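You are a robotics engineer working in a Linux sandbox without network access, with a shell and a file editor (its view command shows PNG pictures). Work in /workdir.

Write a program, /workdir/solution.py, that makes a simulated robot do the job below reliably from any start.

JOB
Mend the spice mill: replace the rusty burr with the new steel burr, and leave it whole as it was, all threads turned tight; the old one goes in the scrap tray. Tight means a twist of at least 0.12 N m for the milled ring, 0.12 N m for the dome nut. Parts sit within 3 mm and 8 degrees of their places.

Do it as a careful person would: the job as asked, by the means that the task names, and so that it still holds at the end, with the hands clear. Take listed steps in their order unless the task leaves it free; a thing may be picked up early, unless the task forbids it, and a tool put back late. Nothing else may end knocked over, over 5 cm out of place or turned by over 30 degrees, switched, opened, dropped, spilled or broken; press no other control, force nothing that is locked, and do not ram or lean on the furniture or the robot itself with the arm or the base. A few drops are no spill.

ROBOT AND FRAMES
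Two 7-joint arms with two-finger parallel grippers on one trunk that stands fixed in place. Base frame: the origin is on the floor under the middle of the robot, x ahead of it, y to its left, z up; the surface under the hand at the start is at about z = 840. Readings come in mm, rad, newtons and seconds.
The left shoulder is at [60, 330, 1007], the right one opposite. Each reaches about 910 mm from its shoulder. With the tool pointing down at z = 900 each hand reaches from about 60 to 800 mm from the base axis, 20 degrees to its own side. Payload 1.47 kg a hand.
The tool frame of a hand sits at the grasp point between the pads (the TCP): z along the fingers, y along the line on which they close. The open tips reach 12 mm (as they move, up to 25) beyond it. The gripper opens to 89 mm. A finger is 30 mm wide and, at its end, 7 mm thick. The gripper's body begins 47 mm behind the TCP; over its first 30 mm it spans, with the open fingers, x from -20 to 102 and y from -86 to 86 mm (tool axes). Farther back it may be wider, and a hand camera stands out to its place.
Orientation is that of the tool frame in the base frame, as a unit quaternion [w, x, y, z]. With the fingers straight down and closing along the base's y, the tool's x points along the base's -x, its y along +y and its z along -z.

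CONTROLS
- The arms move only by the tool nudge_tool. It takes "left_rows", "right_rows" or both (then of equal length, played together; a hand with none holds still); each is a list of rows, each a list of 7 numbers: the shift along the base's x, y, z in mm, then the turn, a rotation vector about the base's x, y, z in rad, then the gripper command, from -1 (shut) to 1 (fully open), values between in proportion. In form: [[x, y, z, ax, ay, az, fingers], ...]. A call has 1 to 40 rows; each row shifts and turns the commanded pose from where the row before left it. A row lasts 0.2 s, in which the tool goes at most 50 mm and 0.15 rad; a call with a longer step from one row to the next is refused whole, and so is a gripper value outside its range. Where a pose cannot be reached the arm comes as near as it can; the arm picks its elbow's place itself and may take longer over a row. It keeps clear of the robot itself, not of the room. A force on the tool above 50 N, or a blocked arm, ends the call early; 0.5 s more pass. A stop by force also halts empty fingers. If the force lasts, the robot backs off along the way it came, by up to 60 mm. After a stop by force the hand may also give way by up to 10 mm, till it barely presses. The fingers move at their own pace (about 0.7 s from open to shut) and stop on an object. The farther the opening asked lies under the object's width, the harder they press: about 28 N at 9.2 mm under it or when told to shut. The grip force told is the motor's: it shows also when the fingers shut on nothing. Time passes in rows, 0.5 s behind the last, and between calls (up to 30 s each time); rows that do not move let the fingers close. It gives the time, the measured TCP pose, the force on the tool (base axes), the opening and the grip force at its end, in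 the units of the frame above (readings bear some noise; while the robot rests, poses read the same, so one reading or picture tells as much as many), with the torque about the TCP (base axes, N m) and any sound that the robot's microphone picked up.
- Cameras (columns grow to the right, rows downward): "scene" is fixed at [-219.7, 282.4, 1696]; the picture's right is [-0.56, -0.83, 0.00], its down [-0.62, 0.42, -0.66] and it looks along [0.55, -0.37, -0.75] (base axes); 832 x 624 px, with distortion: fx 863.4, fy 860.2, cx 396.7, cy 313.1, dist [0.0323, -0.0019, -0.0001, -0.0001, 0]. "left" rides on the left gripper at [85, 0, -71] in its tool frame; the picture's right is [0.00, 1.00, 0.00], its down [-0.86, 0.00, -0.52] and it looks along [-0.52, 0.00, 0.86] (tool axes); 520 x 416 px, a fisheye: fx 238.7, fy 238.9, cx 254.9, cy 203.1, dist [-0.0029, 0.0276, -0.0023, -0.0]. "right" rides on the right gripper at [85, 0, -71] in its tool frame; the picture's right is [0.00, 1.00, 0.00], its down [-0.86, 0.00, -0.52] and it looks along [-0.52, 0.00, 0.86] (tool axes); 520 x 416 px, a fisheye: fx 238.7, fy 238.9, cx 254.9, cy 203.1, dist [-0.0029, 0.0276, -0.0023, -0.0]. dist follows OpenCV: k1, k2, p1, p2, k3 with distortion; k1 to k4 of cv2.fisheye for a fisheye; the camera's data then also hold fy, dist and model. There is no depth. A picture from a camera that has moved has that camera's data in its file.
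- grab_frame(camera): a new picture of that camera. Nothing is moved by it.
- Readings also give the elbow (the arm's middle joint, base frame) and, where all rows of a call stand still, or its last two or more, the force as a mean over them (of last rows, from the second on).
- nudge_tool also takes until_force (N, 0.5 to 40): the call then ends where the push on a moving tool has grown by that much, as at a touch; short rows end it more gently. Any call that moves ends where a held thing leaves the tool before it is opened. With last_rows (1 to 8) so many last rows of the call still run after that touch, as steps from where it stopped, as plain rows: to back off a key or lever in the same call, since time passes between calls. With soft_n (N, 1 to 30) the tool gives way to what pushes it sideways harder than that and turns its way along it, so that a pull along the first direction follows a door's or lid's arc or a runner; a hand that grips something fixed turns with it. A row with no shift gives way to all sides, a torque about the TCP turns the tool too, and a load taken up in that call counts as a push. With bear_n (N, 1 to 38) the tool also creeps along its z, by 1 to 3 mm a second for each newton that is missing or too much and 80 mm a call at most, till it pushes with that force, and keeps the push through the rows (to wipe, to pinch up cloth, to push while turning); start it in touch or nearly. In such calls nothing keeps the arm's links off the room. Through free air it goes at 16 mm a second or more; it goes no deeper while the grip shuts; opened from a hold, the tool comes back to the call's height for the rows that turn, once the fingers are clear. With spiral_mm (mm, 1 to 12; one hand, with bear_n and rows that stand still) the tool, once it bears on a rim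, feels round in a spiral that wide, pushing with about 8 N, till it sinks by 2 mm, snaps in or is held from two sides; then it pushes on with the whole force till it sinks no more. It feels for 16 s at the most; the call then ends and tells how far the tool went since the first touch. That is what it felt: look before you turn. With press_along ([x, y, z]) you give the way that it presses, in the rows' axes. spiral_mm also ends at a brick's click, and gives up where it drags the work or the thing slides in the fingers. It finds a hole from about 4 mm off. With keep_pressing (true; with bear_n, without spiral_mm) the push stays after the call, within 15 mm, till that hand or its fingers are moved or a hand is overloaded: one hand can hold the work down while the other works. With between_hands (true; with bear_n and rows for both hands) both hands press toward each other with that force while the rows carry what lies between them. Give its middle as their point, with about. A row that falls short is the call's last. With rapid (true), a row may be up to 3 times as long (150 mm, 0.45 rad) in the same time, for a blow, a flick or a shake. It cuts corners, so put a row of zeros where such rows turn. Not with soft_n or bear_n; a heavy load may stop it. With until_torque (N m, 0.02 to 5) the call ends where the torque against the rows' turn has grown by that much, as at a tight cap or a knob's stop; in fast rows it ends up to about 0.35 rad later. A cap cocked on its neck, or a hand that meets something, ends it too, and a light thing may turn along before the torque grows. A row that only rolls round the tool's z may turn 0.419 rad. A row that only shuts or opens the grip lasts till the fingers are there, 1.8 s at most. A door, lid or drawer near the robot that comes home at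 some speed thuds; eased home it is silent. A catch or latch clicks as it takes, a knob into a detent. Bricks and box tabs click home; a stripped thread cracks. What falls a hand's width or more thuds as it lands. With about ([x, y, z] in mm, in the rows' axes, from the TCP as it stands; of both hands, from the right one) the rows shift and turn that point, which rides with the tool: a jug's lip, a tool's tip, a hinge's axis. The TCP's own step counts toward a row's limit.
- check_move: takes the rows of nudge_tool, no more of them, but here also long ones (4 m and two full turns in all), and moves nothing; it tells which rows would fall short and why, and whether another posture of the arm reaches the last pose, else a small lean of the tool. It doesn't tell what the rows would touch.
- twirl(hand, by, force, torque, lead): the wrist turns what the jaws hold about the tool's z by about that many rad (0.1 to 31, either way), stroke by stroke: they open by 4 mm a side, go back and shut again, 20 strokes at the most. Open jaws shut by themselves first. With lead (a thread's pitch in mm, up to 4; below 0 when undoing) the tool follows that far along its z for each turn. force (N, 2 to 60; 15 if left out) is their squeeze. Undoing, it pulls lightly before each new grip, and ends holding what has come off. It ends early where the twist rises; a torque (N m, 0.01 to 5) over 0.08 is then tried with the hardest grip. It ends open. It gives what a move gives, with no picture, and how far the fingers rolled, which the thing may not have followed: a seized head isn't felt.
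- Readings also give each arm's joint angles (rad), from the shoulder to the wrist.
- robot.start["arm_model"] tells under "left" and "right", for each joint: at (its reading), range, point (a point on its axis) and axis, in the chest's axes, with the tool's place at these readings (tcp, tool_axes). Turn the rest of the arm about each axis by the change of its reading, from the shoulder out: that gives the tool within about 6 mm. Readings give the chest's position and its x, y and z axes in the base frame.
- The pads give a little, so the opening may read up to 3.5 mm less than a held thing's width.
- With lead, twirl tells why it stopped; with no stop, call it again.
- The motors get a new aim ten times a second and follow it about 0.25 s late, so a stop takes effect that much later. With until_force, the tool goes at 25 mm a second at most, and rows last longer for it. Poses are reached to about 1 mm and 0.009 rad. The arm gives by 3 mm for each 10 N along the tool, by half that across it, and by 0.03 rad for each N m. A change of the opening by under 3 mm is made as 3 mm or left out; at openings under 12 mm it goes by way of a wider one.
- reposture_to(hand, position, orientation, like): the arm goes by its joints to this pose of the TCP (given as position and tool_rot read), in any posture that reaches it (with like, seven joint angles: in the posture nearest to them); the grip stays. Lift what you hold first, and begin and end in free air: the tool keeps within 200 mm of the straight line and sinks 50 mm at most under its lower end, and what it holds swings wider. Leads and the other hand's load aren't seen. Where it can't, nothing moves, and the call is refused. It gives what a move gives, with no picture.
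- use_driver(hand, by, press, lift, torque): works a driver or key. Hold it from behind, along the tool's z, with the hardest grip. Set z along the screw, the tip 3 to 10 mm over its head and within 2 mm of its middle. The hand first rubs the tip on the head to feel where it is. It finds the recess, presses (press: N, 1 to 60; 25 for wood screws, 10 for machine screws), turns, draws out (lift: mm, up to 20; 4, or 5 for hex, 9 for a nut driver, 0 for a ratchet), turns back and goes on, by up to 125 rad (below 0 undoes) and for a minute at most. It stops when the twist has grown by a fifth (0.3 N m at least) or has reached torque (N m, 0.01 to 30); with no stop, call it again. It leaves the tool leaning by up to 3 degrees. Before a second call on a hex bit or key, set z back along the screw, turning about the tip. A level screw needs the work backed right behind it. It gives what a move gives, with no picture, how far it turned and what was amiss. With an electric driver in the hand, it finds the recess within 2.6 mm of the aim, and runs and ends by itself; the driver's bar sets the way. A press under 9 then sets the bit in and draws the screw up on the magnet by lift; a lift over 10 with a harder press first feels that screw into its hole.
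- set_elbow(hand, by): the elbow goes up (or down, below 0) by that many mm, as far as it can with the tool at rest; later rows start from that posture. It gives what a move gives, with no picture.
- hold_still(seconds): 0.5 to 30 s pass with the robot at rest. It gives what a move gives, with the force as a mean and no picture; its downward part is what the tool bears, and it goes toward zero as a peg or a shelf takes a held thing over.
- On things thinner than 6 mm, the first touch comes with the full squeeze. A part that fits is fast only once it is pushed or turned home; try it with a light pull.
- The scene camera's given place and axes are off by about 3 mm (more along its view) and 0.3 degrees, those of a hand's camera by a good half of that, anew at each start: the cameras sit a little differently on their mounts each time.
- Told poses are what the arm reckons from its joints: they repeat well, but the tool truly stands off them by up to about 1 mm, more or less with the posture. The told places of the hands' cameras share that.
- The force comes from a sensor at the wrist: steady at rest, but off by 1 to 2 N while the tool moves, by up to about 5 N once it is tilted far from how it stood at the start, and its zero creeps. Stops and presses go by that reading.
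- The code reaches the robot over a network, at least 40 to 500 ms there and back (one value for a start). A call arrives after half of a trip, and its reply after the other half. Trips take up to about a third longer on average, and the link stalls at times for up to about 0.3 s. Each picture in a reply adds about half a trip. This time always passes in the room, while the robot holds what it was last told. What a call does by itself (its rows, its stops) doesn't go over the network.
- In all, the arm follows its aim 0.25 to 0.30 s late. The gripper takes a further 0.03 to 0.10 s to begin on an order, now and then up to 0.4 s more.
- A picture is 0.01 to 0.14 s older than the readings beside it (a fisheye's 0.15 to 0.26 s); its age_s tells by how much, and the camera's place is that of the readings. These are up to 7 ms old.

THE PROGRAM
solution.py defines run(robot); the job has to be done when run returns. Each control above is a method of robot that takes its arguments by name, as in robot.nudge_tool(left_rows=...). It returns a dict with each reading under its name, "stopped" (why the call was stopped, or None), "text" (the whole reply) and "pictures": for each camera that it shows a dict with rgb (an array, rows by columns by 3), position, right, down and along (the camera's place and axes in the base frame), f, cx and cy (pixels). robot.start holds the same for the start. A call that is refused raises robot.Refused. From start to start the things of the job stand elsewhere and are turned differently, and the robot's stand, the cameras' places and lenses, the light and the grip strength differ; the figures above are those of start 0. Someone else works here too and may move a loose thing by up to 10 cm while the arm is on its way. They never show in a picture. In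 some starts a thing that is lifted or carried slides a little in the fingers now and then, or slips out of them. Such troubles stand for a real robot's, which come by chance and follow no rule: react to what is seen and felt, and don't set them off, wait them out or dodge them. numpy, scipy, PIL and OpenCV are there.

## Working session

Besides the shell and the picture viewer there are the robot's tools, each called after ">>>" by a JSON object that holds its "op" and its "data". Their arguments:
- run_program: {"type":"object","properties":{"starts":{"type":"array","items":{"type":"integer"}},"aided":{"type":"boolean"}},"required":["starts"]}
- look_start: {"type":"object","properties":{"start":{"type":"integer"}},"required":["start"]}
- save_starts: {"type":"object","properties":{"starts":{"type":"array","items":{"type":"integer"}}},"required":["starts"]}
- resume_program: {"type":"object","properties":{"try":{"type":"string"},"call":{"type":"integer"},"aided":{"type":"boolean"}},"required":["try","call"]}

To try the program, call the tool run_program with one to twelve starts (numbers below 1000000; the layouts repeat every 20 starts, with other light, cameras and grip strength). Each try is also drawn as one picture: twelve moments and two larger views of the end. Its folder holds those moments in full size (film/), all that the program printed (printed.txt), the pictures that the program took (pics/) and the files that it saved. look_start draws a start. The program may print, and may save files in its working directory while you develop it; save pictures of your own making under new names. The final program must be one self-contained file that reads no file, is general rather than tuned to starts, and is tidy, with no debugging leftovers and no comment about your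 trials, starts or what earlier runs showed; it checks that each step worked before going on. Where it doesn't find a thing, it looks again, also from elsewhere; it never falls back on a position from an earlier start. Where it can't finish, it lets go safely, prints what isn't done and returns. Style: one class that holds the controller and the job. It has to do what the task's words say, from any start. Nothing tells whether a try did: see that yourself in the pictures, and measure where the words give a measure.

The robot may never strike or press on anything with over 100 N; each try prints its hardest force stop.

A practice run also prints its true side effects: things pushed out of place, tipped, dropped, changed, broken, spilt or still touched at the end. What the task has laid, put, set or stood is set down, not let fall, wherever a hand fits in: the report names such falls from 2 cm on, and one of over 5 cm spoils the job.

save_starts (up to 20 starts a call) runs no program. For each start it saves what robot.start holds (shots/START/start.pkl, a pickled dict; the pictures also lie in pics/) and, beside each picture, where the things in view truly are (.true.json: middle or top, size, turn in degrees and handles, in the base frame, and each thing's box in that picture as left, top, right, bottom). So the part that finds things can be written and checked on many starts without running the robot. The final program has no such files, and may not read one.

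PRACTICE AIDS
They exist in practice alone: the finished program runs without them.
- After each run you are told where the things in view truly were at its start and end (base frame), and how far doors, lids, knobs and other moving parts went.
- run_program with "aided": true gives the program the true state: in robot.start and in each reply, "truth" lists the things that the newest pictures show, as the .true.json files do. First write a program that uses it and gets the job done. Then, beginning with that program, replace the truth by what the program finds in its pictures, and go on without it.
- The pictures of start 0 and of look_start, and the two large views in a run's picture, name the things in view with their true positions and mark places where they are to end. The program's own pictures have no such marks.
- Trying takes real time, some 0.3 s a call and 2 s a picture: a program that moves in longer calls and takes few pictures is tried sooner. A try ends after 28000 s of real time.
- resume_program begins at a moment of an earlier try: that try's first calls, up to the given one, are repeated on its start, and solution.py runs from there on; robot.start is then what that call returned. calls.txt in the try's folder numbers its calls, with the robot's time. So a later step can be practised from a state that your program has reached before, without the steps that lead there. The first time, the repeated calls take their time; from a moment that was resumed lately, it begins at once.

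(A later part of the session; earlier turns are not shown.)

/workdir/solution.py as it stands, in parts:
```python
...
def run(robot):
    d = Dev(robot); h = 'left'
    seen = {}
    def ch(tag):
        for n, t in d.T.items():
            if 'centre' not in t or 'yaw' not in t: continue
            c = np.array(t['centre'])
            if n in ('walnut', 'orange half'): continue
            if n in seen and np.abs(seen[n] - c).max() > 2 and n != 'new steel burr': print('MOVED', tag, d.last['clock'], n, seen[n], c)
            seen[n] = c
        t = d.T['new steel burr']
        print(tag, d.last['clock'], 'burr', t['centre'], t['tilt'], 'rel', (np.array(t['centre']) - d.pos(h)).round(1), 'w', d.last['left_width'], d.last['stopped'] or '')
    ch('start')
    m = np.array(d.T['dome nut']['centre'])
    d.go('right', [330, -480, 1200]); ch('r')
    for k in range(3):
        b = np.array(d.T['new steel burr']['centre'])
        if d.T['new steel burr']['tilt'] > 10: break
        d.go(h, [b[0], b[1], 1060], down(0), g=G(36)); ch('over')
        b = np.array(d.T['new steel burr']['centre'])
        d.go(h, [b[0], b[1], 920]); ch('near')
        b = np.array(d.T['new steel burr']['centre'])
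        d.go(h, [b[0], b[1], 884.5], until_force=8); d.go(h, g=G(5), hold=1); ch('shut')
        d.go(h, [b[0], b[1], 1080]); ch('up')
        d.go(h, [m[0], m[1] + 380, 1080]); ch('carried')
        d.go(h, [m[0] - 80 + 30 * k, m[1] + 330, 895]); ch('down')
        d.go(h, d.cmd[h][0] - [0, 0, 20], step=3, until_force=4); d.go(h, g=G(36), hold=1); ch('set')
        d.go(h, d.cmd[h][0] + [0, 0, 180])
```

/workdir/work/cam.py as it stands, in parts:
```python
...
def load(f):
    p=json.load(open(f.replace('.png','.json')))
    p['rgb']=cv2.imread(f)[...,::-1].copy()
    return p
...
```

View /workdir/work/o.png

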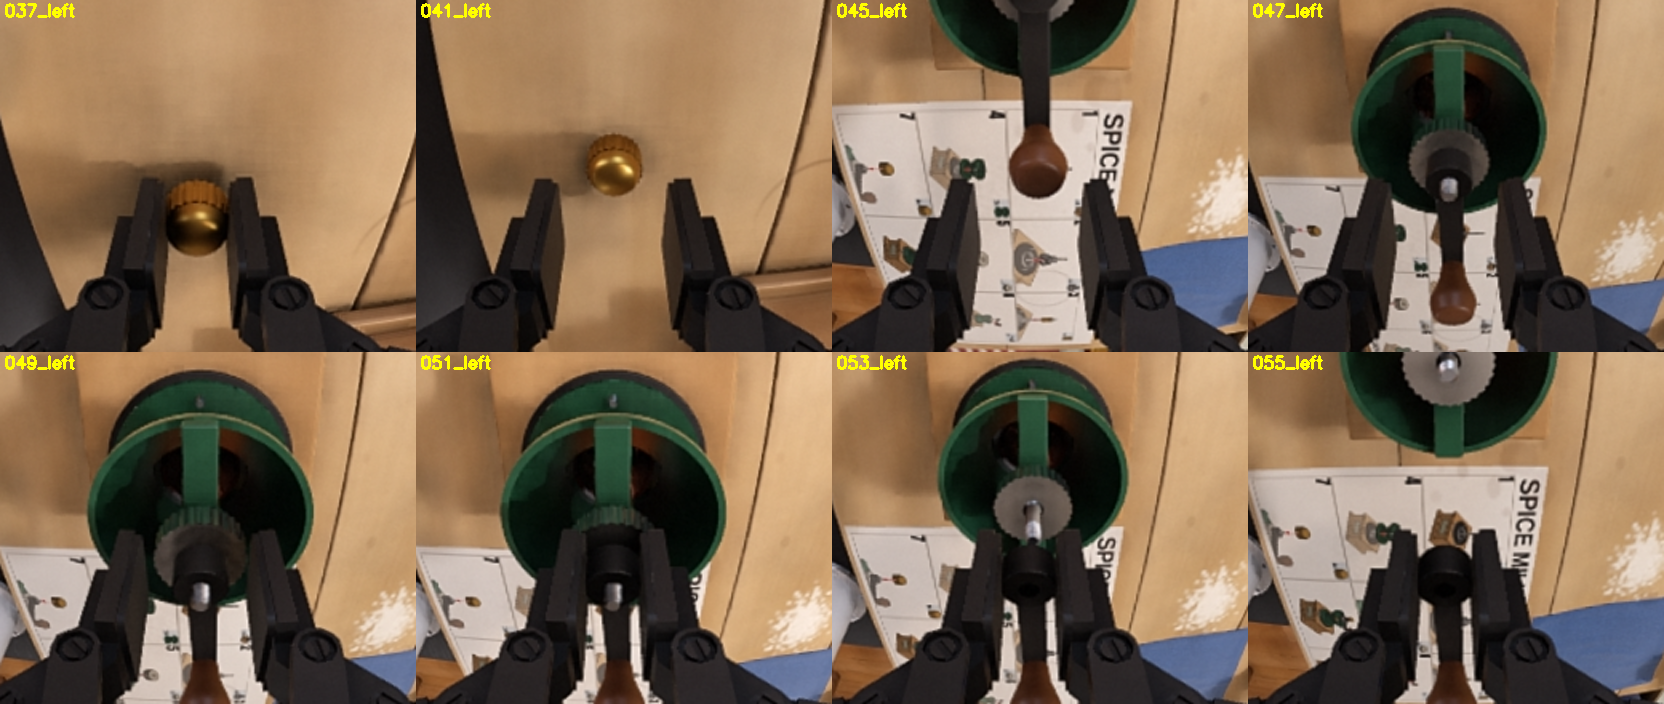

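```bash
mkdir -p /workdir/work/v1; cd /workdir/work/v1; cat > core.py <<'E'
import math
from collections import namedtuple

import cv2
import numpy as np
from scipy.spatial.transform import Rotation

TABLE = 840.0
SPINDLE_TOP = TABLE + 167.0
FULL_OPENING = 88.8
QUARTER = math.pi / 2
DOWN = Rotation.from_quat([0, 1, 0, 0])
UP = np.array([0.0, 0.0, 1.0])

# seat: height of the foot over the table in the whole mill; hold: the foot in tool axes when gripped
Part = namedtuple("Part", "name width radius height seat hold lean pitch turns")
LEAN = math.radians(30)
NUT = Part("dome nut", 22, 11, 19, 158, (0, 0, 27.0), 0.0, 1.0, 6.3)
CRANK = Part("mill crank", 18, 9, 12, 146, (0, 0, 26.8), 0.0, 0, 0)
RING = Part("milled ring", 32, 16, 10, 136, (0, 0, 26.5), 0.0, 1.25, 6.0)
HOPPER = Part("mill hopper", 20, 44, 66, 70, (0, 0, 77.5), 0.0, 0, 0)
SPACER = Part("brass spacer", 16, 8, 21.5, 99, (0, 0, 33.0), 0.0, 0, 0)
OLD_BURR = Part("rusty burr", 18, 17, 29, 70, (-18.75, 0, 44.5), LEAN, 0, 0)
NEW_BURR = OLD_BURR._replace(name="new steel burr")


class MillJob:
    def __init__(self, robot):
        self.robot = robot
        self.state = dict(robot.start)
        self.opening = self.state["left_width"]
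        self.held = None
        self.foot = None
        self.places = {}
        self.turns = {}
        self.on_mill = [OLD_BURR, SPACER, HOPPER, RING, CRANK, NUT]
        self.felt = []
        self.take_measured_pose()

    # ------------------------------------------------------------ the arm
    @staticmethod
    def orientation(yaw, lean):
        return Rotation.from_euler("z", yaw) * DOWN * Rotation.from_euler("y", lean)

    def measured(self):
        w, x, y, z = self.state["left_tool_rot"]
        return np.array(self.state["left_position"], float), Rotation.from_quat([x, y, z, w])

    def wrist(self):
        return self.state["left_joint angles"][6]

    def force(self):
        return np.array(self.state.get("left_mean force", self.state["left_force"]), float)

    def take_measured_pose(self):
        self.aim, self.aim_rot = self.measured()
        ahead, across, _ = self.aim_rot.as_matrix().T
        yaw = math.atan2(-across[0], across[1])
        self.yaw = yaw + math.tau * round((self.wrist() + 3.0 - yaw) / math.tau)
        self.lean = math.asin(ahead[2])

    def play(self, poses, **options):
        """Run rows through (position, yaw, lean, opening) poses; return why they stopped, if they did."""
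        for first in range(0, len(poses), 40):
            rows = []
            for position, yaw, lean, opening in poses[first:first + 40]:
                rot = self.orientation(yaw, lean)
                turn = (rot * self.aim_rot.inv()).as_rotvec()
                fingers = min(1.0, 2 * opening / FULL_OPENING - 1)
                rows.append([float(v) for v in (*np.round(position - self.aim, 6), *np.round(turn, 8), fingers)])
                self.aim, self.aim_rot = np.array(position, float), rot
                self.yaw, self.lean, self.opening = yaw, lean, opening
            reply = self.robot.nudge_tool(left_rows=rows, **options)
            self.state.pop("left_mean force", None)
            self.state.update(reply)
            stopped = reply["stopped"]
            if stopped or "bear_n" in options:
                self.take_measured_pose()
            if self.held and self.opening < self.held.width and self.state["left_width"] < self.held.width - 5:
                raise InterruptedError(f"the {self.held.name} slipped out")
            if stopped:
                return stopped
        return None

    def path(self, position=None, yaw=None, lean=None, opening=None, step=40.0, turn=0.3, rest=0, start=None):
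        """Poses along a straight line from the commanded pose (or from start)."""
        start = start or (self.aim, self.yaw, self.lean, self.opening)
        end = [a if b is None else b for a, b in zip(start, (position, yaw, lean, opening))]
        shift = np.asarray(end[0], float) - start[0]
        swing, tip = end[1] - start[1], end[2] - start[2]
        if max(abs(start[2]), abs(end[2])) > 0.03:
            turn = min(turn, 0.13)
        count = max(1, math.ceil(max(np.linalg.norm(shift) / step, math.hypot(swing, tip) / turn)))
        shares = [i / count for i in range(1, count + 1)] + [1.0] * rest
        return [(start[0] + s * shift, start[1] + s * swing, start[2] + s * tip, end[3]) for s in shares]

    def move(self, position=None, yaw=None, lean=None, opening=None, step=40.0, turn=0.3, rest=0, **options):
        return self.play(self.path(position, yaw, lean, opening, step, turn, rest), **options)

    def glide(self, position=None, yaw=None, lean=None, opening=None, step=40.0):
        """A move through free air that has to arrive."""
        stopped = self.move(position, yaw, lean, opening, step)
        if stopped or np.linalg.norm(self.measured()[0] - self.aim) > 6:
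            raise RuntimeError(f"the arm did not get to {self.aim.round()}")

    def travel(self, position, yaw, lean, height, opening=None):
        """Up to the given height, across, and down to the position."""
        height = max(height, position[2])
        if self.aim[2] < height - 1:
            self.glide(np.r_[self.aim[:2], height], step=30)
        self.glide(np.r_[position[:2], height], yaw, lean, opening)
        if position[2] < height - 1:
            self.glide(position)

    def point(self, in_tool):
        position, rot = self.measured()
        return position + rot.apply(in_tool)

    def tcp_for(self, in_tool, place, yaw, lean):
        return np.asarray(place, float) - self.orientation(yaw, lean).apply(in_tool)

    def centre(self, in_tool, xy):
        """Correct the aim until a point that rides with the tool stands over xy."""
        for _ in range(4):
            error = np.asarray(xy) - self.point(in_tool)[:2]
            if np.linalg.norm(error) < 0.35:
                break
            self.move(self.aim + np.r_[0.8 * error, 0], rest=1)

    def shut_on(self, part):
        self.move(opening=part.width - 11, rest=2)
        return abs(self.state["left_width"] - part.width + 0.5) < 3

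    def release(self, part):
        self.held = None
        self.move(opening=part.width + 12, rest=1)

    # ------------------------------------------------------------ the spindle's axis, by feel
    def feel_axis(self):
        """A grip on a part that sits on the spindle tells where the axis is along the closing line."""
        position, rot = self.measured()
        across = rot.apply([0, 1, 0])[:2]
        self.felt.append((across, across @ position[:2]))
        lines = np.array([a for a, _ in self.felt])
        gaps = np.array([b for _, b in self.felt]) - lines @ self.axis_seen
        self.axis = self.axis_seen + np.linalg.solve(lines.T @ lines + 0.3 * np.eye(2), lines.T @ gaps)

    # ------------------------------------------------------------ threads
    def on_thread(self, part, idle):
        """Pull lightly: a part on its thread holds the hand back."""
        low = self.aim.copy()
        self.move(low + 3 * UP, rest=3)
        holds = self.force()[2] - idle < -1.7
        if holds:
            self.move(low)
        return holds

    def regrip(self, part, swing):
        """Let go of a part on the thread, roll the wrist back and grip it again; return the force with no load."""
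        self.held = None
        loose = self.path(opening=part.width + 10, rest=1)
        self.play(loose + self.path(np.r_[self.axis, self.aim[2]], self.yaw + swing, turn=0.4, rest=3, start=loose[-1]))
        idle = self.force()[2]
        if not self.shut_on(part):
            raise RuntimeError(f"lost hold of the {part.name}")
        self.held = part
        self.feel_axis()
        return idle

    def stroke(self, part, swing, turn, **options):
        """Turn the held part along its thread; return the angle made and why it stopped."""
        before = self.yaw
        stopped = self.move(np.r_[self.axis, self.aim[2] + part.pitch * swing / math.tau], before + swing, turn=turn, rest=2, **options)
        return abs(self.yaw - before), stopped

    def unscrew(self, part):
        turned = 0.0
        while turned < (part.turns + 4) * math.tau:
            idle = self.regrip(part, -2.2 - self.wrist())
            turned += self.stroke(part, 2.2 - self.wrist(), 0.4)[0]
            self.feel_axis()
            if not self.on_thread(part, idle):
                return
        raise RuntimeError(f"the {part.name} does not come off")

    def screw_on(self, part, idle):
        """Start the thread; return False, with the part still held, if it does not take."""
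        self.move(self.aim - 1.2 * UP, rest=2)
        turned, _ = self.stroke(part, -2.2 - self.wrist(), 0.2, until_torque=0.1)
        if not self.on_thread(part, idle):
            return False
        self.move(self.aim + 1.0 * UP)
        while turned < (part.turns + 3) * math.tau:
            self.regrip(part, 2.2 - self.wrist())
            near_seat = turned > (part.turns - 1.6) * math.tau
            angle, stopped = self.stroke(part, -2.2 - self.wrist(), 0.15 if near_seat else 0.4, until_torque=0.07)
            turned += angle
            if stopped and self.tighten():
                self.turned = turned
                return True
        raise RuntimeError(f"the {part.name} does not get tight")

    def tighten(self):
        for count in range(14):
            self.move(yaw=self.yaw - 0.04, rest=2)
            twist = self.state["left_torque"][2]
            if twist > 0.24:
                return True
            if count > 4 and twist < 0.06:
                break
        return False

    # ------------------------------------------------------------ taking and putting
    def clear_height(self, part=None):
        """The TCP height at which the fingers, or the part they hold, pass over the mill."""
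        top = TABLE + 179 if CRANK in self.on_mill else SPINDLE_TOP
        return top + 12 + (max(27, -self.orientation(0, part.lean).apply(part.hold)[2]) if part else 27)

    def grip_yaw(self, part, place):
        return QUARTER

    def take(self, part):
        mounted = part in self.on_mill
        for _ in range(4):
            place = self.look_at(part)
            yaw = self.grip_yaw(part, place)
            goal = self.tcp_for(part.hold, place, yaw, part.lean)
            over = goal + UP * ((SPINDLE_TOP - place[2] if mounted and part.lean else part.height if part is not HOPPER else 14) + 6)
            self.glide(over, yaw, part.lean, part.width + 14)
            self.centre(part.hold, place[:2])
            stopped = self.move(self.aim + (goal[2] - over[2]) * UP, step=5, until_force=6)
            if not stopped:
                self.centre(part.hold, place[:2])
                position, rot = self.measured()
                if self.shut_on(part):
                    self.held = part
                    break
            self.move(self.aim + (over[2] - self.aim[2]) * UP, opening=part.width + 14, step=15)
        else:
            raise RuntimeError(f"could not get hold of the {part.name}")
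        position, rot = self.measured()
        self.foot = rot.inv().apply(place - position) * [1, 0, 1]
        if mounted:
            self.feel_axis()
            if part.pitch:
                self.unscrew(part)
            rise = SPINDLE_TOP + 6 - self.point(self.foot)[2]
            if self.move(self.aim + rise * UP, step=5, until_force=10):
                raise RuntimeError(f"the {part.name} sticks on the spindle")
            self.on_mill.remove(part)
        else:
            self.glide(self.aim + 20 * UP, step=8)

    def set_down(self, part, place):
        yaw = self.grip_yaw(part, place)
        self.places[part] = np.array(place)
        self.travel(self.tcp_for(self.foot, place + 10 * UP, yaw, part.lean), yaw, part.lean, self.clear_height(part))
        if not self.move(self.aim - 16 * UP, step=2, until_force=3):
            raise RuntimeError(f"felt nothing under the {part.name}")
        self.places[part] = np.r_[self.point(self.foot)[:2], place[2]]
        self.release(part)
        self.glide(self.aim + 40 * UP, step=20)

    def fit(self, part):
        yaw = self.grip_yaw(part, self.axis)
        tcp = self.tcp_for(self.foot, np.r_[self.axis, SPINDLE_TOP + 8], yaw, part.lean)
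        self.travel(tcp, yaw, part.lean, self.clear_height(part))
        if part.pitch:
            self.glide(yaw=self.yaw + 2.2 - self.wrist())
        self.move(rest=3)
        idle = self.force()[2]
        goal = TABLE + part.seat + part.pitch * part.turns
        for attempt in range(6):
            if attempt == 0:
                self.centre(self.foot, self.axis)
            stopped = self.move(self.aim + (goal - 5 - self.point(self.foot)[2]) * UP, step=2.5, until_force=3.5)
            left = self.point(self.foot)[2] - goal
            self.note("in", part, left)
            if left > (1.5 if part is NUT else 4):
                self.move(rest=3, bear_n=6, spiral_mm=2.5, press_along=[0, 0, -1])
                self.note("spiral", part, self.point(self.foot)[2] - goal)
                continue
            if not part.pitch or self.screw_on(part, idle):
                break
            self.glide(self.aim + 5 * UP, self.yaw + 2.2 - self.wrist())
            self.centre(self.foot, self.axis)
        else:
            raise RuntimeError(f"the {part.name} does not go on")
        self.release(part)
        self.on_mill.append(part)
        self.glide(np.r_[self.aim[:2], self.clear_height() + 10], step=15)

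    def carry(self, part, put):
        for _ in range(4):
            try:
                self.take(part)
                put(part)
                return
            except InterruptedError as trouble:
                print(trouble)
                self.held = None
                self.after_slip(part)
        raise RuntimeError(f"the {part.name} keeps slipping")

    def run(self):
        self.survey()
        for part in (NUT, CRANK, RING, HOPPER, SPACER):
            self.carry(part, lambda p: self.set_down(p, self.parking(p)))
        self.carry(OLD_BURR, lambda p: self.set_down(p, self.tray_floor()))
        for part in (NEW_BURR, SPACER, HOPPER, RING, CRANK, NUT):
            self.carry(part, self.fit)
        self.glide(np.r_[self.aim[:2], 1150])
E
cat > dev.py <<'E'


import json, traceback, re
class Spy:
    def __init__(s, robot):
        s.r = robot; s.start = robot.start; s.Refused = robot.Refused; s.T = {}; s.n = 0; s.f = open('log.txt', 'w'); s.pics = []; s.clock = 0
        s.truth(robot.start); s.tag = ''
    def truth(s, rep):
        for t in rep.get('truth', []) or []:
            if 'centre' not in t or t['name'] == 'walnut': continue
            o = s.T.get(t['name'])
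            s.T[t['name']] = t
    def log(s, *a):
        print(*a, file=s.f); s.f.flush()
    def __getattr__(s, name):
        def f(**kw):
            rep = getattr(s.r, name)(**kw); s.n += 1; s.truth(rep); s.clock = rep.get('clock', s.clock)
            import sys
            fr = sys._getframe(1); names = []
            while fr and len(names) < 3:
                if fr.f_code.co_name not in ('play', 'move', 'glide', '<lambda>', 'picture'): names.append(fr.f_code.co_name)
                fr = fr.f_back
            if name == 'grab_frame':
                s.pics.append(dict(n=s.n, cam=kw['camera'], tag=s.tag, T={k: [v['centre'], v['yaw'], v['tilt'], v['foot_top_z']] for k, v in s.T.items()}))
                json.dump(s.pics, open('pics_truth.json', 'w'))
                s.log(s.n, s.clock, 'PIC', kw['camera'], s.tag)
            elif 'left_position' in rep:
                extra = [l for l in rep['text'].split('\n') if not re.match(r'(left|right)[_ ](position|tool_rot|force|mean|torque|width|grasp|joint|elbow)|clock|chest', l)]
                ex = ' | '.join(extra).replace('the force on the tool changed by as much as was asked', 'FORCE').replace("; the commanded pose now lies on the row's line, as far along as the tool got", '').replace('; the commanded pose is now the measured one', '').replace(' (left hand)', '')
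                q = rep['left_joint angles']
                s.log(s.n, s.clock, '<'.join(names[:2]), 'p', *rep['left_position'], 'F', *np.round(rep.get('left_mean force', rep['left_force']), 1), 'tz', rep['left_torque'][2], 'w', rep['left_width'], 'q', round(q[0], 2), round(q[6], 2), ex[:260])
            return rep
        return f

SHORT = {'dome nut': 'nut', 'mill crank': 'crank', 'milled ring': 'ring', 'mill hopper': 'hop', 'brass spacer': 'spacer', 'rusty burr': 'old', 'new steel burr': 'new', 'spice mill base': 'base', 'scrap tray': 'tray'}
class Aided(MillJob):
    def T(s, n): return s.robot.T[n]
    def tstr(s, n):
        t = s.T(n); return '%s %s y%d t%d z%s' % (SHORT[n], [int(v) for v in t['centre'][:2]], t['yaw'], t['tilt'], int(t['foot_top_z'][0]))
    def true_place(s, part):
        t = s.T(part.name); c = np.array(t['centre'][:2], float)
        if part is CRANK: a = math.radians(t['yaw']); c -= 32.6 * np.array([math.cos(a), math.sin(a)])
        z = t['foot_top_z'][0]
        if part in s.on_mill:
            c = s.axis
            if abs(z - TABLE - part.seat) < 8: z = TABLE + part.seat
        return np.r_[c, z]
    def note(s, what, part, value):
        s.robot.log('   ##', what, part.name, round(value, 1), s.tstr(part.name), 'foot', s.point(s.foot).round(1), 'axis', s.axis.round(2))
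    def picture(s, tag, cam='left'):
        s.robot.tag = tag; return s.robot.grab_frame(camera=cam)['pictures'][cam]
    def survey(s):
        m = np.array(s.T('spice mill base')['centre'][:2], float)
        s.axis_seen = m + np.random.default_rng(int(m[1] + 500 + s.aim[2])).normal(0, 0.4, 2); s.axis = s.axis_seen.copy()
        p = np.array(s.state['right_position']); d = np.array([330, min(m[1] - 400, -420), 1230]) - p
        n = int(np.linalg.norm(d) / 40) + 1
        s.robot.nudge_tool(right_rows=[[*map(float, d / n), 0, 0, 0, 1]] * n)
        for k, (dx, dy) in enumerate([(0, 330), (0, 130), (0, -60)]):
            s.glide([m[0] + dx, m[1] + dy + 85, 1170], QUARTER, 0); s.move(rest=1); s.picture('survey%d' % k)
        s.picture('scene', 'scene')
        for yaw in (3, 2, 1):
            s.glide([*m, 1082], yaw * QUARTER, opening=50); s.move(rest=1); s.picture('calib%d' % yaw)
        s.mill = m
    def look_at(s, part):
        for k in range(4):
            place = s.true_place(part)
            s.travel(np.r_[place[:2], max(place[2] + part.height + 65, 1045 if part in s.on_mill else 0)], QUARTER, 0, s.clear_height(), part.width + 30)
            s.move(rest=1); s.picture('look ' + part.name + (' mill' if part in s.on_mill else ' table'))
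            if np.abs(s.true_place(part) - place).max() < 1.5: break
            print('MOVED', s.robot.clock, s.tstr(part.name), 'from', place)
        s.robot.log('   ## look', s.tstr(part.name), s.tstr('spice mill base'))
        if s.T(part.name)['tilt'] > 12: raise RuntimeError('toppled ' + s.tstr(part.name))
        return s.true_place(part)
    def grip_yaw(s, part, place):
        if part in (NEW_BURR, OLD_BURR) and place[1] < s.axis[1] - 50: return 3 * QUARTER
        if part is NEW_BURR and np.linalg.norm(place[:2] - s.axis) > 50 and place[1] < s.axis[1] + 70: return QUARTER * 1.3
        return QUARTER
    def parking(s, part):
        best = None
        obs = [(np.array(s.T('scrap tray')['centre'][:2]), 64), (np.array(s.T('new steel burr')['centre'][:2]), 30), (s.axis + [260, 150], 80), (s.axis + [230, 460], 90)]
        for p, v in s.places.items():
            if p is not part: obs.append((v[:2], p.radius)); obs += [(v[:2] + [0, -61], 12)] * (p is CRANK)
        for x in range(-130, 130, 10):
            for y in range(200, 480, 10):
                c = s.axis + [x, y]
                pts = [c] + [c + [0, -61]] * (part is CRANK)
                if c[0] > 520 or min(np.linalg.norm(q - o) - r - part.radius for o, r in obs for q in pts) < 50: continue
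                cost = math.hypot(x, y)
                if best is None or cost < best[0]: best = (cost, c)
        return np.r_[best[1], TABLE]
    def tray_floor(s):
        return np.r_[s.T('scrap tray')['centre'][:2], TABLE + 4]
    def after_slip(s, part):
        print('  at', s.robot.clock, 'call', s.robot.n, 'z', s.aim[2].round(), s.tstr(part.name))
        s.move(rest=6); s.glide(s.aim + 40 * UP); s.picture('slipped ' + part.name)
        print('  then', s.tstr(part.name))
        on = np.linalg.norm(np.array(s.T(part.name)['centre'][:2]) - s.axis) < (40 if part is CRANK else 6)
        if on and part not in s.on_mill: s.on_mill.append(part)
        if not on and part in s.on_mill: s.on_mill.remove(part)
    def carry(s, part, put):
        t0 = s.robot.clock; n0 = s.robot.n
        super().carry(part, put)
        s.move(rest=1); s.picture('after ' + part.name + (' mill' if part in s.on_mill else ' table'))
        s.robot.log('   ## DONE', n0, s.robot.n, s.tstr(part.name), round(s.robot.clock - t0), 's', 'axis', s.axis.round(2), s.tstr('spice mill base'), s.tstr('mill crank'), getattr(s, 'turned', 0) / math.tau)

def run(robot):
    spy = Spy(robot); job = Aided(spy)
    try:
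        job.run(); print('END', spy.clock, *[job.tstr(n) + ';' for n in SHORT])
    except Exception as e:
        print('FAILED', spy.n, spy.clock, repr(e)); spy.log(traceback.format_exc())
E
cat core.py dev.py > ../../solution.py; cd ../..; python3 -c "import solution"
```

```text
(no output)
```

>>> {"op": "run_program", "data": {"starts": [13,1,8,16], "aided": true}}

```text
start 13: the program ran to its end; ended at 2 s after 2 calls; force stops 0; side effects: none; picture: runs/013_start13/film.png
truly, at the start (base frame, mm): new steel burr middle [291.0, 219.0, 854.0], turned -46.0 degrees; brass spacer middle [370.0, -30.0, 950.0], turned -90.0 degrees; mill hopper middle [370.0, -30.0, 943.0], turned -90.0 degrees; mill crank middle [370.0, -63.0, 1002.0], turned -90.0 degrees; milled ring middle [370.0, -30.0, 981.0], turned -90.0 degrees; dome nut middle [370.0, -30.0, 1007.0], turned -90.0 degrees; rusty burr middle [370.0, -30.0, 924.0], turned -90.0 degrees; scrap top [420.0, 140.0, 844.0], turned -90.0 degrees; spice mill base middle [370.0, -30.0, 923.0], turned -90.0 degrees; scrap tray middle [420.0, 140.0, 851.0], turned -90.0 degrees; spice mill leaflet middle [320.0, -325.0, 840.0], turned -90.0 degrees
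truly, at the end (base frame, mm): new steel burr middle [291.0, 219.0, 854.0], turned -46.0 degrees; brass spacer middle [370.0, -30.0, 950.0], turned -90.0 degrees; mill hopper middle [370.0, -30.0, 943.0], turned -90.0 degrees; mill crank middle [370.0, -63.0, 1002.0], turned -90.0 degrees; milled ring middle [370.0, -30.0, 981.0], turned -90.0 degrees; dome nut middle [370.0, -30.0, 1007.0], turned -90.0 degrees; rusty burr middle [370.0, -30.0, 924.0], turned -90.0 degrees; scrap top [420.0, 140.0, 844.0], turned -90.0 degrees; scrap tray middle [420.0, 140.0, 851.0], turned -90.0 degrees; spice mill leaflet middle [320.0, -325.0, 840.0], turned -90.0 degrees; spice mill base middle [370.0, -30.0, 923.0], turned -90.0 degrees
FAILED 1 2.2 Refused('row 1 steps farther than a row can; nothing moved')

start 1: the program ran to its end; ended at 3 s after 2 calls; force stops 0; side effects: none; picture: runs/013_start1/film.png
truly, at the start (base frame, mm): new steel burr middle [313.0, -75.0, 854.0], turned -176.0 degrees; brass spacer middle [370.0, -180.0, 950.0], turned -90.0 degrees; mill hopper middle [370.0, -180.0, 943.0], turned -90.0 degrees; mill crank middle [370.0, -213.0, 1002.0], turned -90.0 degrees; milled ring middle [370.0, -180.0, 981.0], turned -90.0 degrees; dome nut middle [370.0, -180.0, 1007.0], turned -90.0 degrees; rusty burr middle [370.0, -180.0, 924.0], turned -90.0 degrees; scrap top [326.0, 55.0, 844.0], turned 42.0 degrees; scrap tray middle [326.0, 55.0, 851.0], turned 42.0 degrees; spice mill base middle [370.0, -180.0, 923.0], turned -90.0 degrees; walnut middle [602.0, -48.0, 857.0], turned -166.0 degrees; walnut middle [630.0, 3.0, 857.0], turned 86.0 degrees; nut bowl middle [630.0, -30.0, 859.0], turned 90.0 degrees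; spice mill leaflet middle [320.0, -470.0, 840.0], turned -89.0 degrees; walnut middle [645.0, -39.0, 859.0], turned -31.0 degrees; orange half middle [600.0, 235.0, 871.0], turned 90.0 degrees
truly, at the end (base frame, mm): new steel burr middle [313.0, -75.0, 854.0], turned -176.0 degrees; brass spacer middle [370.0, -180.0, 950.0], turned -90.0 degrees; mill hopper middle [370.0, -180.0, 943.0], turned -90.0 degrees; mill crank middle [370.0, -213.0, 1002.0], turned -90.0 degrees; milled ring middle [370.0, -180.0, 981.0], turned -90.0 degrees; dome nut middle [370.0, -180.0, 1007.0], turned -90.0 degrees; rusty burr middle [370.0, -180.0, 924.0], turned -90.0 degrees; scrap top [326.0, 55.0, 844.0], turned 42.0 degrees; scrap tray middle [326.0, 55.0, 851.0], turned 42.0 degrees; spice mill base middle [370.0, -180.0, 923.0], turned -90.0 degrees; spice mill leaflet middle [320.0, -470.0, 840.0], turned -89.0 degrees; walnut middle [602.0, -48.0, 857.0], turned -166.0 degrees; walnut middle [630.0, 3.0, 857.0], turned 86.0 degrees; nut bowl middle [630.0, -30.0, 859.0], turned 90.0 degrees; walnut middle [645.0, -39.0, 859.0], turned -31.0 degrees; orange half middle [600.0, 235.0, 871.0], turned 90.0 degrees
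FAILED 1 3.0 Refused('row 1 steps farther than a row can; nothing moved')

start 8: the program ran to its end; ended at 2 s after 2 calls; force stops 0; side effects: none; picture: runs/013_start8/film.png
truly, at the start (base frame, mm): new steel burr middle [521.0, 126.0, 854.0], turned 156.0 degrees; brass spacer middle [470.0, 20.0, 950.0], turned -90.0 degrees; mill hopper middle [470.0, 20.0, 943.0], turned -90.0 degrees; mill crank middle [470.0, -13.0, 1002.0], turned -90.0 degrees; milled ring middle [470.0, 20.0, 981.0], turned -90.0 degrees; dome nut middle [470.0, 20.0, 1007.0], turned -90.0 degrees; rusty burr middle [470.0, 20.0, 924.0], turned -90.0 degrees; scrap top [442.0, 227.0, 844.0], turned 30.0 degrees; spice mill base middle [470.0, 20.0, 923.0], turned -90.0 degrees; spice mill leaflet middle [415.0, -268.0, 840.0], turned -91.0 degrees; scrap tray middle [442.0, 227.0, 851.0], turned 30.0 degrees
truly, at the end (base frame, mm): new steel burr middle [521.0, 126.0, 854.0], turned 156.0 degrees; brass spacer middle [470.0, 20.0, 950.0], turned -90.0 degrees; mill hopper middle [470.0, 20.0, 943.0], turned -90.0 degrees; mill crank middle [470.0, -13.0, 1002.0], turned -90.0 degrees; milled ring middle [470.0, 20.0, 981.0], turned -90.0 degrees; dome nut middle [470.0, 20.0, 1007.0], turned -90.0 degrees; rusty burr middle [470.0, 20.0, 924.0], turned -90.0 degrees; scrap top [442.0, 227.0, 844.0], turned 30.0 degrees; scrap tray middle [442.0, 227.0, 851.0], turned 30.0 degrees; spice mill base middle [470.0, 20.0, 923.0], turned -90.0 degrees; spice mill leaflet middle [415.0, -268.0, 840.0], turned -91.0 degrees
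FAILED 1 2.2 Refused('row 1 steps farther than a row can; nothing moved')

start 16: the program ran to its end; ended at 3 s after 2 calls; force stops 0; side effects: none; picture: runs/013_start16/film.png
truly, at the start (base frame, mm): new steel burr middle [389.0, -198.0, 855.0], turned -144.0 degrees; brass spacer middle [370.0, -80.0, 950.0], turned -90.0 degrees; mill hopper middle [370.0, -80.0, 943.0], turned -90.0 degrees; mill crank middle [370.0, -112.0, 1002.0], turned -90.0 degrees; milled ring middle [370.0, -80.0, 981.0], turned -90.0 degrees; dome nut middle [370.0, -80.0, 1007.0], turned -90.0 degrees; rusty burr middle [370.0, -80.0, 924.0], turned -90.0 degrees; scrap top [420.0, 90.0, 844.0], turned -90.0 degrees; spice mill base middle [370.0, -80.0, 923.0], turned -90.0 degrees; scrap tray middle [420.0, 90.0, 851.0], turned -90.0 degrees; spice mill leaflet middle [320.0, -375.0, 840.0], turned -90.0 degrees; walnut middle [602.0, 52.0, 857.0], turned -166.0 degrees
truly, at the end (base frame, mm): new steel burr middle [389.0, -198.0, 855.0], turned -144.0 degrees; brass spacer middle [370.0, -80.0, 950.0], turned -90.0 degrees; mill hopper middle [370.0, -80.0, 943.0], turned -90.0 degrees; mill crank middle [370.0, -112.0, 1002.0], turned -90.0 degrees; milled ring middle [370.0, -80.0, 981.0], turned -90.0 degrees; dome nut middle [370.0, -80.0, 1007.0], turned -90.0 degrees; rusty burr middle [370.0, -80.0, 924.0], turned -90.0 degrees; scrap top [420.0, 90.0, 844.0], turned -90.0 degrees; scrap tray middle [420.0, 90.0, 851.0], turned -90.0 degrees; spice mill base middle [370.0, -80.0, 923.0], turned -90.0 degrees; spice mill leaflet middle [320.0, -375.0, 840.0], turned -90.0 degrees; walnut middle [602.0, 52.0, 857.0], turned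 -166.0 degrees
FAILED 1 2.1 Refused('row 1 steps farther than a row can; nothing moved')
```

```bash
cd /workdir; cat > solution.py <<'E'
def run(robot):
    s = 1
    for r in ([0,0,0,0,0,.4],[0.1,0,0,0,0,.4],[.5,0,0,0,0,.4],[2,0,0,0,0,.4],[10,0,0,0,0,.4],[0,0,2,0,0,.4],[0,0,20,0,0,.4],[0,0,0,0.002,0,.4],[0,0,0,.01,0,.4],[0,0,0,.03,0,.4],[0,0,0,.1,0,.4],[40,0,0,0,0,.15],[40,0,0,0,0,.2]):
        try:
            robot.nudge_tool(left_rows=[[s*v for v in r]+[1]]); print(r,'ok'); s=-s
        except robot.Refused as e: print(r,'refused')
    rep=robot.check_move(left_rows=[[0,0,-100,0,0,1.5,1],[900,0,0,0,0,0,1]]); print({k:v for k,v in rep.items() if k!='truth'})
    rep=robot.check_move(left_rows=[[0,0,-100,0,0,1.5,1]]); print({k:v for k,v in rep.items() if k!='truth'})
E
```

```text
(no output)
```

>>> {"op": "run_program", "data": {"starts": [13], "aided": true}}

```text
start 13: the program ran to its end; ended at 8 s after 15 calls; force stops 0; side effects: none; picture: runs/014_start13/film.png
truly, at the start (base frame, mm): new steel burr middle [291.0, 219.0, 854.0], turned -46.0 degrees; brass spacer middle [370.0, -30.0, 950.0], turned -90.0 degrees; mill hopper middle [370.0, -30.0, 943.0], turned -90.0 degrees; mill crank middle [370.0, -63.0, 1002.0], turned -90.0 degrees; milled ring middle [370.0, -30.0, 981.0], turned -90.0 degrees; dome nut middle [370.0, -30.0, 1007.0], turned -90.0 degrees; rusty burr middle [370.0, -30.0, 924.0], turned -90.0 degrees; scrap top [420.0, 140.0, 844.0], turned -90.0 degrees; spice mill base middle [370.0, -30.0, 923.0], turned -90.0 degrees; scrap tray middle [420.0, 140.0, 851.0], turned -90.0 degrees; spice mill leaflet middle [320.0, -325.0, 840.0], turned -90.0 degrees
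truly, at the end (base frame, mm): new steel burr middle [291.0, 219.0, 854.0], turned -46.0 degrees; brass spacer middle [370.0, -30.0, 950.0], turned -90.0 degrees; mill hopper middle [370.0, -30.0, 943.0], turned -90.0 degrees; mill crank middle [370.0, -63.0, 1002.0], turned -90.0 degrees; milled ring middle [370.0, -30.0, 981.0], turned -90.0 degrees; dome nut middle [370.0, -30.0, 1007.0], turned -90.0 degrees; rusty burr middle [370.0, -30.0, 924.0], turned -90.0 degrees; scrap top [420.0, 140.0, 844.0], turned -90.0 degrees; spice mill base middle [370.0, -30.0, 923.0], turned -90.0 degrees; scrap tray middle [420.0, 140.0, 851.0], turned -90.0 degrees; spice mill leaflet middle [320.0, -325.0, 840.0], turned -90.0 degrees
[0, 0, 0, 0, 0, 0.4] ok
[0.1, 0, 0, 0, 0, 0.4] ok
[0.5, 0, 0, 0, 0, 0.4] ok
[2, 0, 0, 0, 0, 0.4] refused
[10, 0, 0, 0, 0, 0.4] refused
[0, 0, 2, 0, 0, 0.4] refused
[0, 0, 20, 0, 0, 0.4] refused
[0, 0, 0, 0.002, 0, 0.4] ok
[0, 0, 0, 0.01, 0, 0.4] ok
[0, 0, 0, 0.03, 0, 0.4] ok
[0, 0, 0, 0.1, 0, 0.4] ok
[40, 0, 0, 0, 0, 0.15] ok
[40, 0, 0, 0, 0, 0.2] refused
{'stopped': None, 'text': 'left hand would fall short: row 2 (row 2: the arm is stretched; short by 591.0 mm and 0.0 rad; no clear posture reaches the last pose from here)', 'left hand would fall short': 'row 2 (row 2: the arm is stretched; short by 591.0 mm and 0.0 rad; no clear posture reaches the last pose from here)', 'pictures': {}}
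{'stopped': None, 'text': 'every row is in reach', 'every row is in reach': '', 'pictures': {}}
```

```bash
cd /workdir/work/v1; python3 - <<'E'
s=open('core.py').read()
s=s.replace("""        if max(abs(start[2]), abs(end[2])) > 0.03:
            turn = min(turn, 0.13)""","""        if max(abs(start[2]), abs(end[2])) > 0.03 or np.linalg.norm(shift) * turn > 0.5 * abs(swing):
            turn = min(turn, 0.135)""")
open('core.py','w').write(s)
E
cat core.py dev.py > ../../solution.py; cd ../..; rm -rf runs/013_* runs/014_*
```

```text
(no output)
```

>>> {"op": "run_program", "data": {"starts": [13,1,8,16], "aided": true}}

```text
start 13: the program ran to its end; ended at 900 s after 498 calls; force stops 0; side effects: none; picture: runs/015_start13/film.png
truly, at the start (base frame, mm): new steel burr middle [291.0, 219.0, 854.0], turned -46.0 degrees; brass spacer middle [370.0, -30.0, 950.0], turned -90.0 degrees; mill hopper middle [370.0, -30.0, 943.0], turned -90.0 degrees; mill crank middle [370.0, -63.0, 1002.0], turned -90.0 degrees; milled ring middle [370.0, -30.0, 981.0], turned -90.0 degrees; dome nut middle [370.0, -30.0, 1007.0], turned -90.0 degrees; rusty burr middle [370.0, -30.0, 924.0], turned -90.0 degrees; scrap top [420.0, 140.0, 844.0], turned -90.0 degrees; spice mill base middle [370.0, -30.0, 923.0], turned -90.0 degrees; scrap tray middle [420.0, 140.0, 851.0], turned -90.0 degrees; spice mill leaflet middle [320.0, -325.0, 840.0], turned -90.0 degrees
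truly, at the end (base frame, mm): new steel burr middle [370.0, -31.0, 924.0], turned -46.0 degrees; brass spacer middle [370.0, -30.0, 950.0], turned -78.0 degrees; mill hopper middle [370.0, -30.0, 943.0], turned -90.0 degrees; mill crank middle [367.0, -62.0, 1002.0], turned -96.0 degrees; milled ring middle [370.0, -30.0, 981.0], turned 1.0 degrees; dome nut middle [370.0, -30.0, 1007.0], turned -25.0 degrees; rusty burr middle [419.0, 139.0, 858.0], turned -90.0 degrees; scrap top [420.0, 140.0, 844.0], turned -90.0 degrees; spice mill base middle [370.0, -30.0, 923.0], turned -90.0 degrees; scrap tray middle [420.0, 140.0, 851.0], turned -90.0 degrees; walnut middle [602.0, 102.0, 857.0], turned -166.0 degrees; spice mill leaflet middle [320.0, -325.0, 840.0], turned -90.0 degrees; nut bowl middle [630.0, 120.0, 859.0], turned 90.0 degrees; walnut middle [645.0, 111.0, 859.0], turned -31.0 degrees; walnut middle [630.0, 153.0, 857.0], turned 86.0 degrees
END 899.5 nut [370, -30] y-25 t0 z998; crank [367, -62] y-96 t0 z986; ring [370, -30] y1 t0 z976; hop [370, -30] y-90 t0 z910; spacer [370, -30] y-78 t0 z939; old [419, 139] y-90 t0 z844; new [370, -31] y-46 t0 z910; base [370, -30] y-90 t0 z840; tray [420, 140] y-90 t0 z840;

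start 1: the program did not end by itself; ended at 10894 s after 7439 calls; force stops 0; side effects: sm acorn is still touched; picture: runs/015_start1/film.png
truly, at the start (base frame, mm): new steel burr middle [313.0, -75.0, 854.0], turned -176.0 degrees; brass spacer middle [370.0, -180.0, 950.0], turned -90.0 degrees; mill hopper middle [370.0, -180.0, 943.0], turned -90.0 degrees; mill crank middle [370.0, -213.0, 1002.0], turned -90.0 degrees; milled ring middle [370.0, -180.0, 981.0], turned -90.0 degrees; dome nut middle [370.0, -180.0, 1007.0], turned -90.0 degrees; rusty burr middle [370.0, -180.0, 924.0], turned -90.0 degrees; scrap top [326.0, 55.0, 844.0], turned 42.0 degrees; scrap tray middle [326.0, 55.0, 851.0], turned 42.0 degrees; spice mill base middle [370.0, -180.0, 923.0], turned -90.0 degrees; walnut middle [602.0, -48.0, 857.0], turned -166.0 degrees; walnut middle [630.0, 3.0, 857.0], turned 86.0 degrees; nut bowl middle [630.0, -30.0, 859.0], turned 90.0 degrees; spice mill leaflet middle [320.0, -470.0, 840.0], turned -89.0 degrees; walnut middle [645.0, -39.0, 859.0], turned -31.0 degrees; orange half middle [600.0, 235.0, 871.0], turned 90.0 degrees
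truly, at the end (base frame, mm): new steel burr middle [371.0, -179.0, 924.0], turned 179.0 degrees; brass spacer middle [371.0, -179.0, 950.0], turned -95.0 degrees; mill hopper middle [371.0, -179.0, 943.0], turned -96.0 degrees; mill crank middle [347.0, -156.0, 1002.0], turned 136.0 degrees; milled ring middle [371.0, -179.0, 981.0], turned -84.0 degrees; dome nut middle [371.0, -179.0, 1007.0], turned -99.0 degrees; rusty burr middle [325.0, 54.0, 858.0], turned -90.0 degrees; scrap top [326.0, 55.0, 844.0], turned 42.0 degrees; spice mill base middle [371.0, -179.0, 923.0], turned -95.0 degrees; scrap tray middle [326.0, 55.0, 851.0], turned 42.0 degrees; walnut middle [602.0, -48.0, 857.0], turned -166.0 degrees; nut bowl middle [630.0, -30.0, 859.0], turned 90.0 degrees; spice mill leaflet middle [320.0, -470.0, 840.0], turned -89.0 degrees; walnut middle [645.0, -39.0, 859.0], turned -31.0 degrees; walnut middle [630.0, 3.0, 857.0], turned 86.0 degrees; crust dish middle [770.0, -250.0, 852.0], turned 90.0 degrees

start 8: the program ran to its end; ended at 6470 s after 4522 calls; force stops 0; side effects: none; picture: runs/015_start8/film.png
truly, at the start (base frame, mm): new steel burr middle [521.0, 126.0, 854.0], turned 156.0 degrees; brass spacer middle [470.0, 20.0, 950.0], turned -90.0 degrees; mill hopper middle [470.0, 20.0, 943.0], turned -90.0 degrees; mill crank middle [470.0, -13.0, 1002.0], turned -90.0 degrees; milled ring middle [470.0, 20.0, 981.0], turned -90.0 degrees; dome nut middle [470.0, 20.0, 1007.0], turned -90.0 degrees; rusty burr middle [470.0, 20.0, 924.0], turned -90.0 degrees; scrap top [442.0, 227.0, 844.0], turned 30.0 degrees; spice mill base middle [470.0, 20.0, 923.0], turned -90.0 degrees; spice mill leaflet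 middle [415.0, -268.0, 840.0], turned -91.0 degrees; scrap tray middle [442.0, 227.0, 851.0], turned 30.0 degrees
truly, at the end (base frame, mm): new steel burr middle [471.0, 20.0, 924.0], turned 150.0 degrees; brass spacer middle [470.0, 20.0, 950.0], turned -94.0 degrees; mill hopper middle [470.0, 20.0, 943.0], turned -94.0 degrees; mill crank middle [450.0, -6.0, 1002.0], turned -128.0 degrees; milled ring middle [470.0, 20.0, 981.0], turned 20.0 degrees; dome nut middle [470.0, 20.0, 1007.0], turned -59.0 degrees; rusty burr middle [442.0, 228.0, 858.0], turned -90.0 degrees; scrap top [442.0, 227.0, 844.0], turned 30.0 degrees; spice mill base middle [470.0, 20.0, 923.0], turned -94.0 degrees; scrap tray middle [442.0, 227.0, 851.0], turned 30.0 degrees; walnut middle [702.0, 152.0, 857.0], turned -166.0 degrees; nut bowl middle [730.0, 170.0, 859.0], turned 90.0 degrees; walnut middle [745.0, 161.0, 859.0], turned -31.0 degrees; spice mill leaflet middle [415.0, -268.0, 840.0], turned -91.0 degrees; walnut middle [730.0, 203.0, 857.0], turned 86.0 degrees
END 6469.9 nut [470, 20] y-59 t0 z998; crank [450, -6] y-128 t0 z986; ring [470, 20] y20 t0 z976; hop [470, 20] y-94 t0 z910; spacer [470, 20] y-94 t0 z939; old [442, 228] y-90 t0 z844; new [471, 20] y150 t0 z910; base [470, 20] y-94 t0 z840; tray [442, 227] y30 t0 z840;

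start 16: the program ran to its end; ended at 450 s after 233 calls; force stops 0; side effects: none; picture: runs/015_start16/film.png
truly, at the start (base frame, mm): new steel burr middle [389.0, -198.0, 855.0], turned -144.0 degrees; brass spacer middle [370.0, -80.0, 950.0], turned -90.0 degrees; mill hopper middle [370.0, -80.0, 943.0], turned -90.0 degrees; mill crank middle [370.0, -112.0, 1002.0], turned -90.0 degrees; milled ring middle [370.0, -80.0, 981.0], turned -90.0 degrees; dome nut middle [370.0, -80.0, 1007.0], turned -90.0 degrees; rusty burr middle [370.0, -80.0, 924.0], turned -90.0 degrees; scrap top [420.0, 90.0, 844.0], turned -90.0 degrees; spice mill base middle [370.0, -80.0, 923.0], turned -90.0 degrees; scrap tray middle [420.0, 90.0, 851.0], turned -90.0 degrees; spice mill leaflet middle [320.0, -375.0, 840.0], turned -90.0 degrees; walnut middle [602.0, 52.0, 857.0], turned -166.0 degrees
truly, at the end (base frame, mm): new steel burr middle [389.0, -198.0, 855.0], turned -144.0 degrees; brass spacer middle [260.0, 260.0, 851.0], turned -91.0 degrees; mill hopper middle [470.0, 241.0, 873.0], turned -90.0 degrees; mill crank middle [330.0, 209.0, 856.0], turned -89.0 degrees; milled ring middle [239.0, 182.0, 845.0], turned -165.0 degrees; dome nut middle [291.0, 119.0, 850.0], turned -168.0 degrees; rusty burr middle [420.0, 91.0, 858.0], turned -90.0 degrees; scrap top [420.0, 90.0, 844.0], turned -90.0 degrees; spice mill base middle [370.0, -80.0, 923.0], turned -90.0 degrees; spice mill leaflet middle [320.0, -375.0, 840.0], turned -90.0 degrees; scrap tray middle [420.0, 90.0, 851.0], turned -90.0 degrees; blue rag middle [567.0, -458.0, 841.0], its own corners [[680.0, -547.0, 841.0], [658.0, -351.0, 841.0], [461.0, -372.0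, 841.0], [483.0, -568.0, 841.0]], 100% lying open; walnut middle [602.0, 52.0, 857.0], turned -166.0 degrees; dry crust middle [746.0, -165.0, 855.0], turned -58.0 degrees; nut bowl middle [630.0, 70.0, 859.0], turned 90.0 degrees; walnut middle [645.0, 62.0, 859.0], turned -31.0 degrees
FAILED 233 449.3 KeyError('yaw')
```

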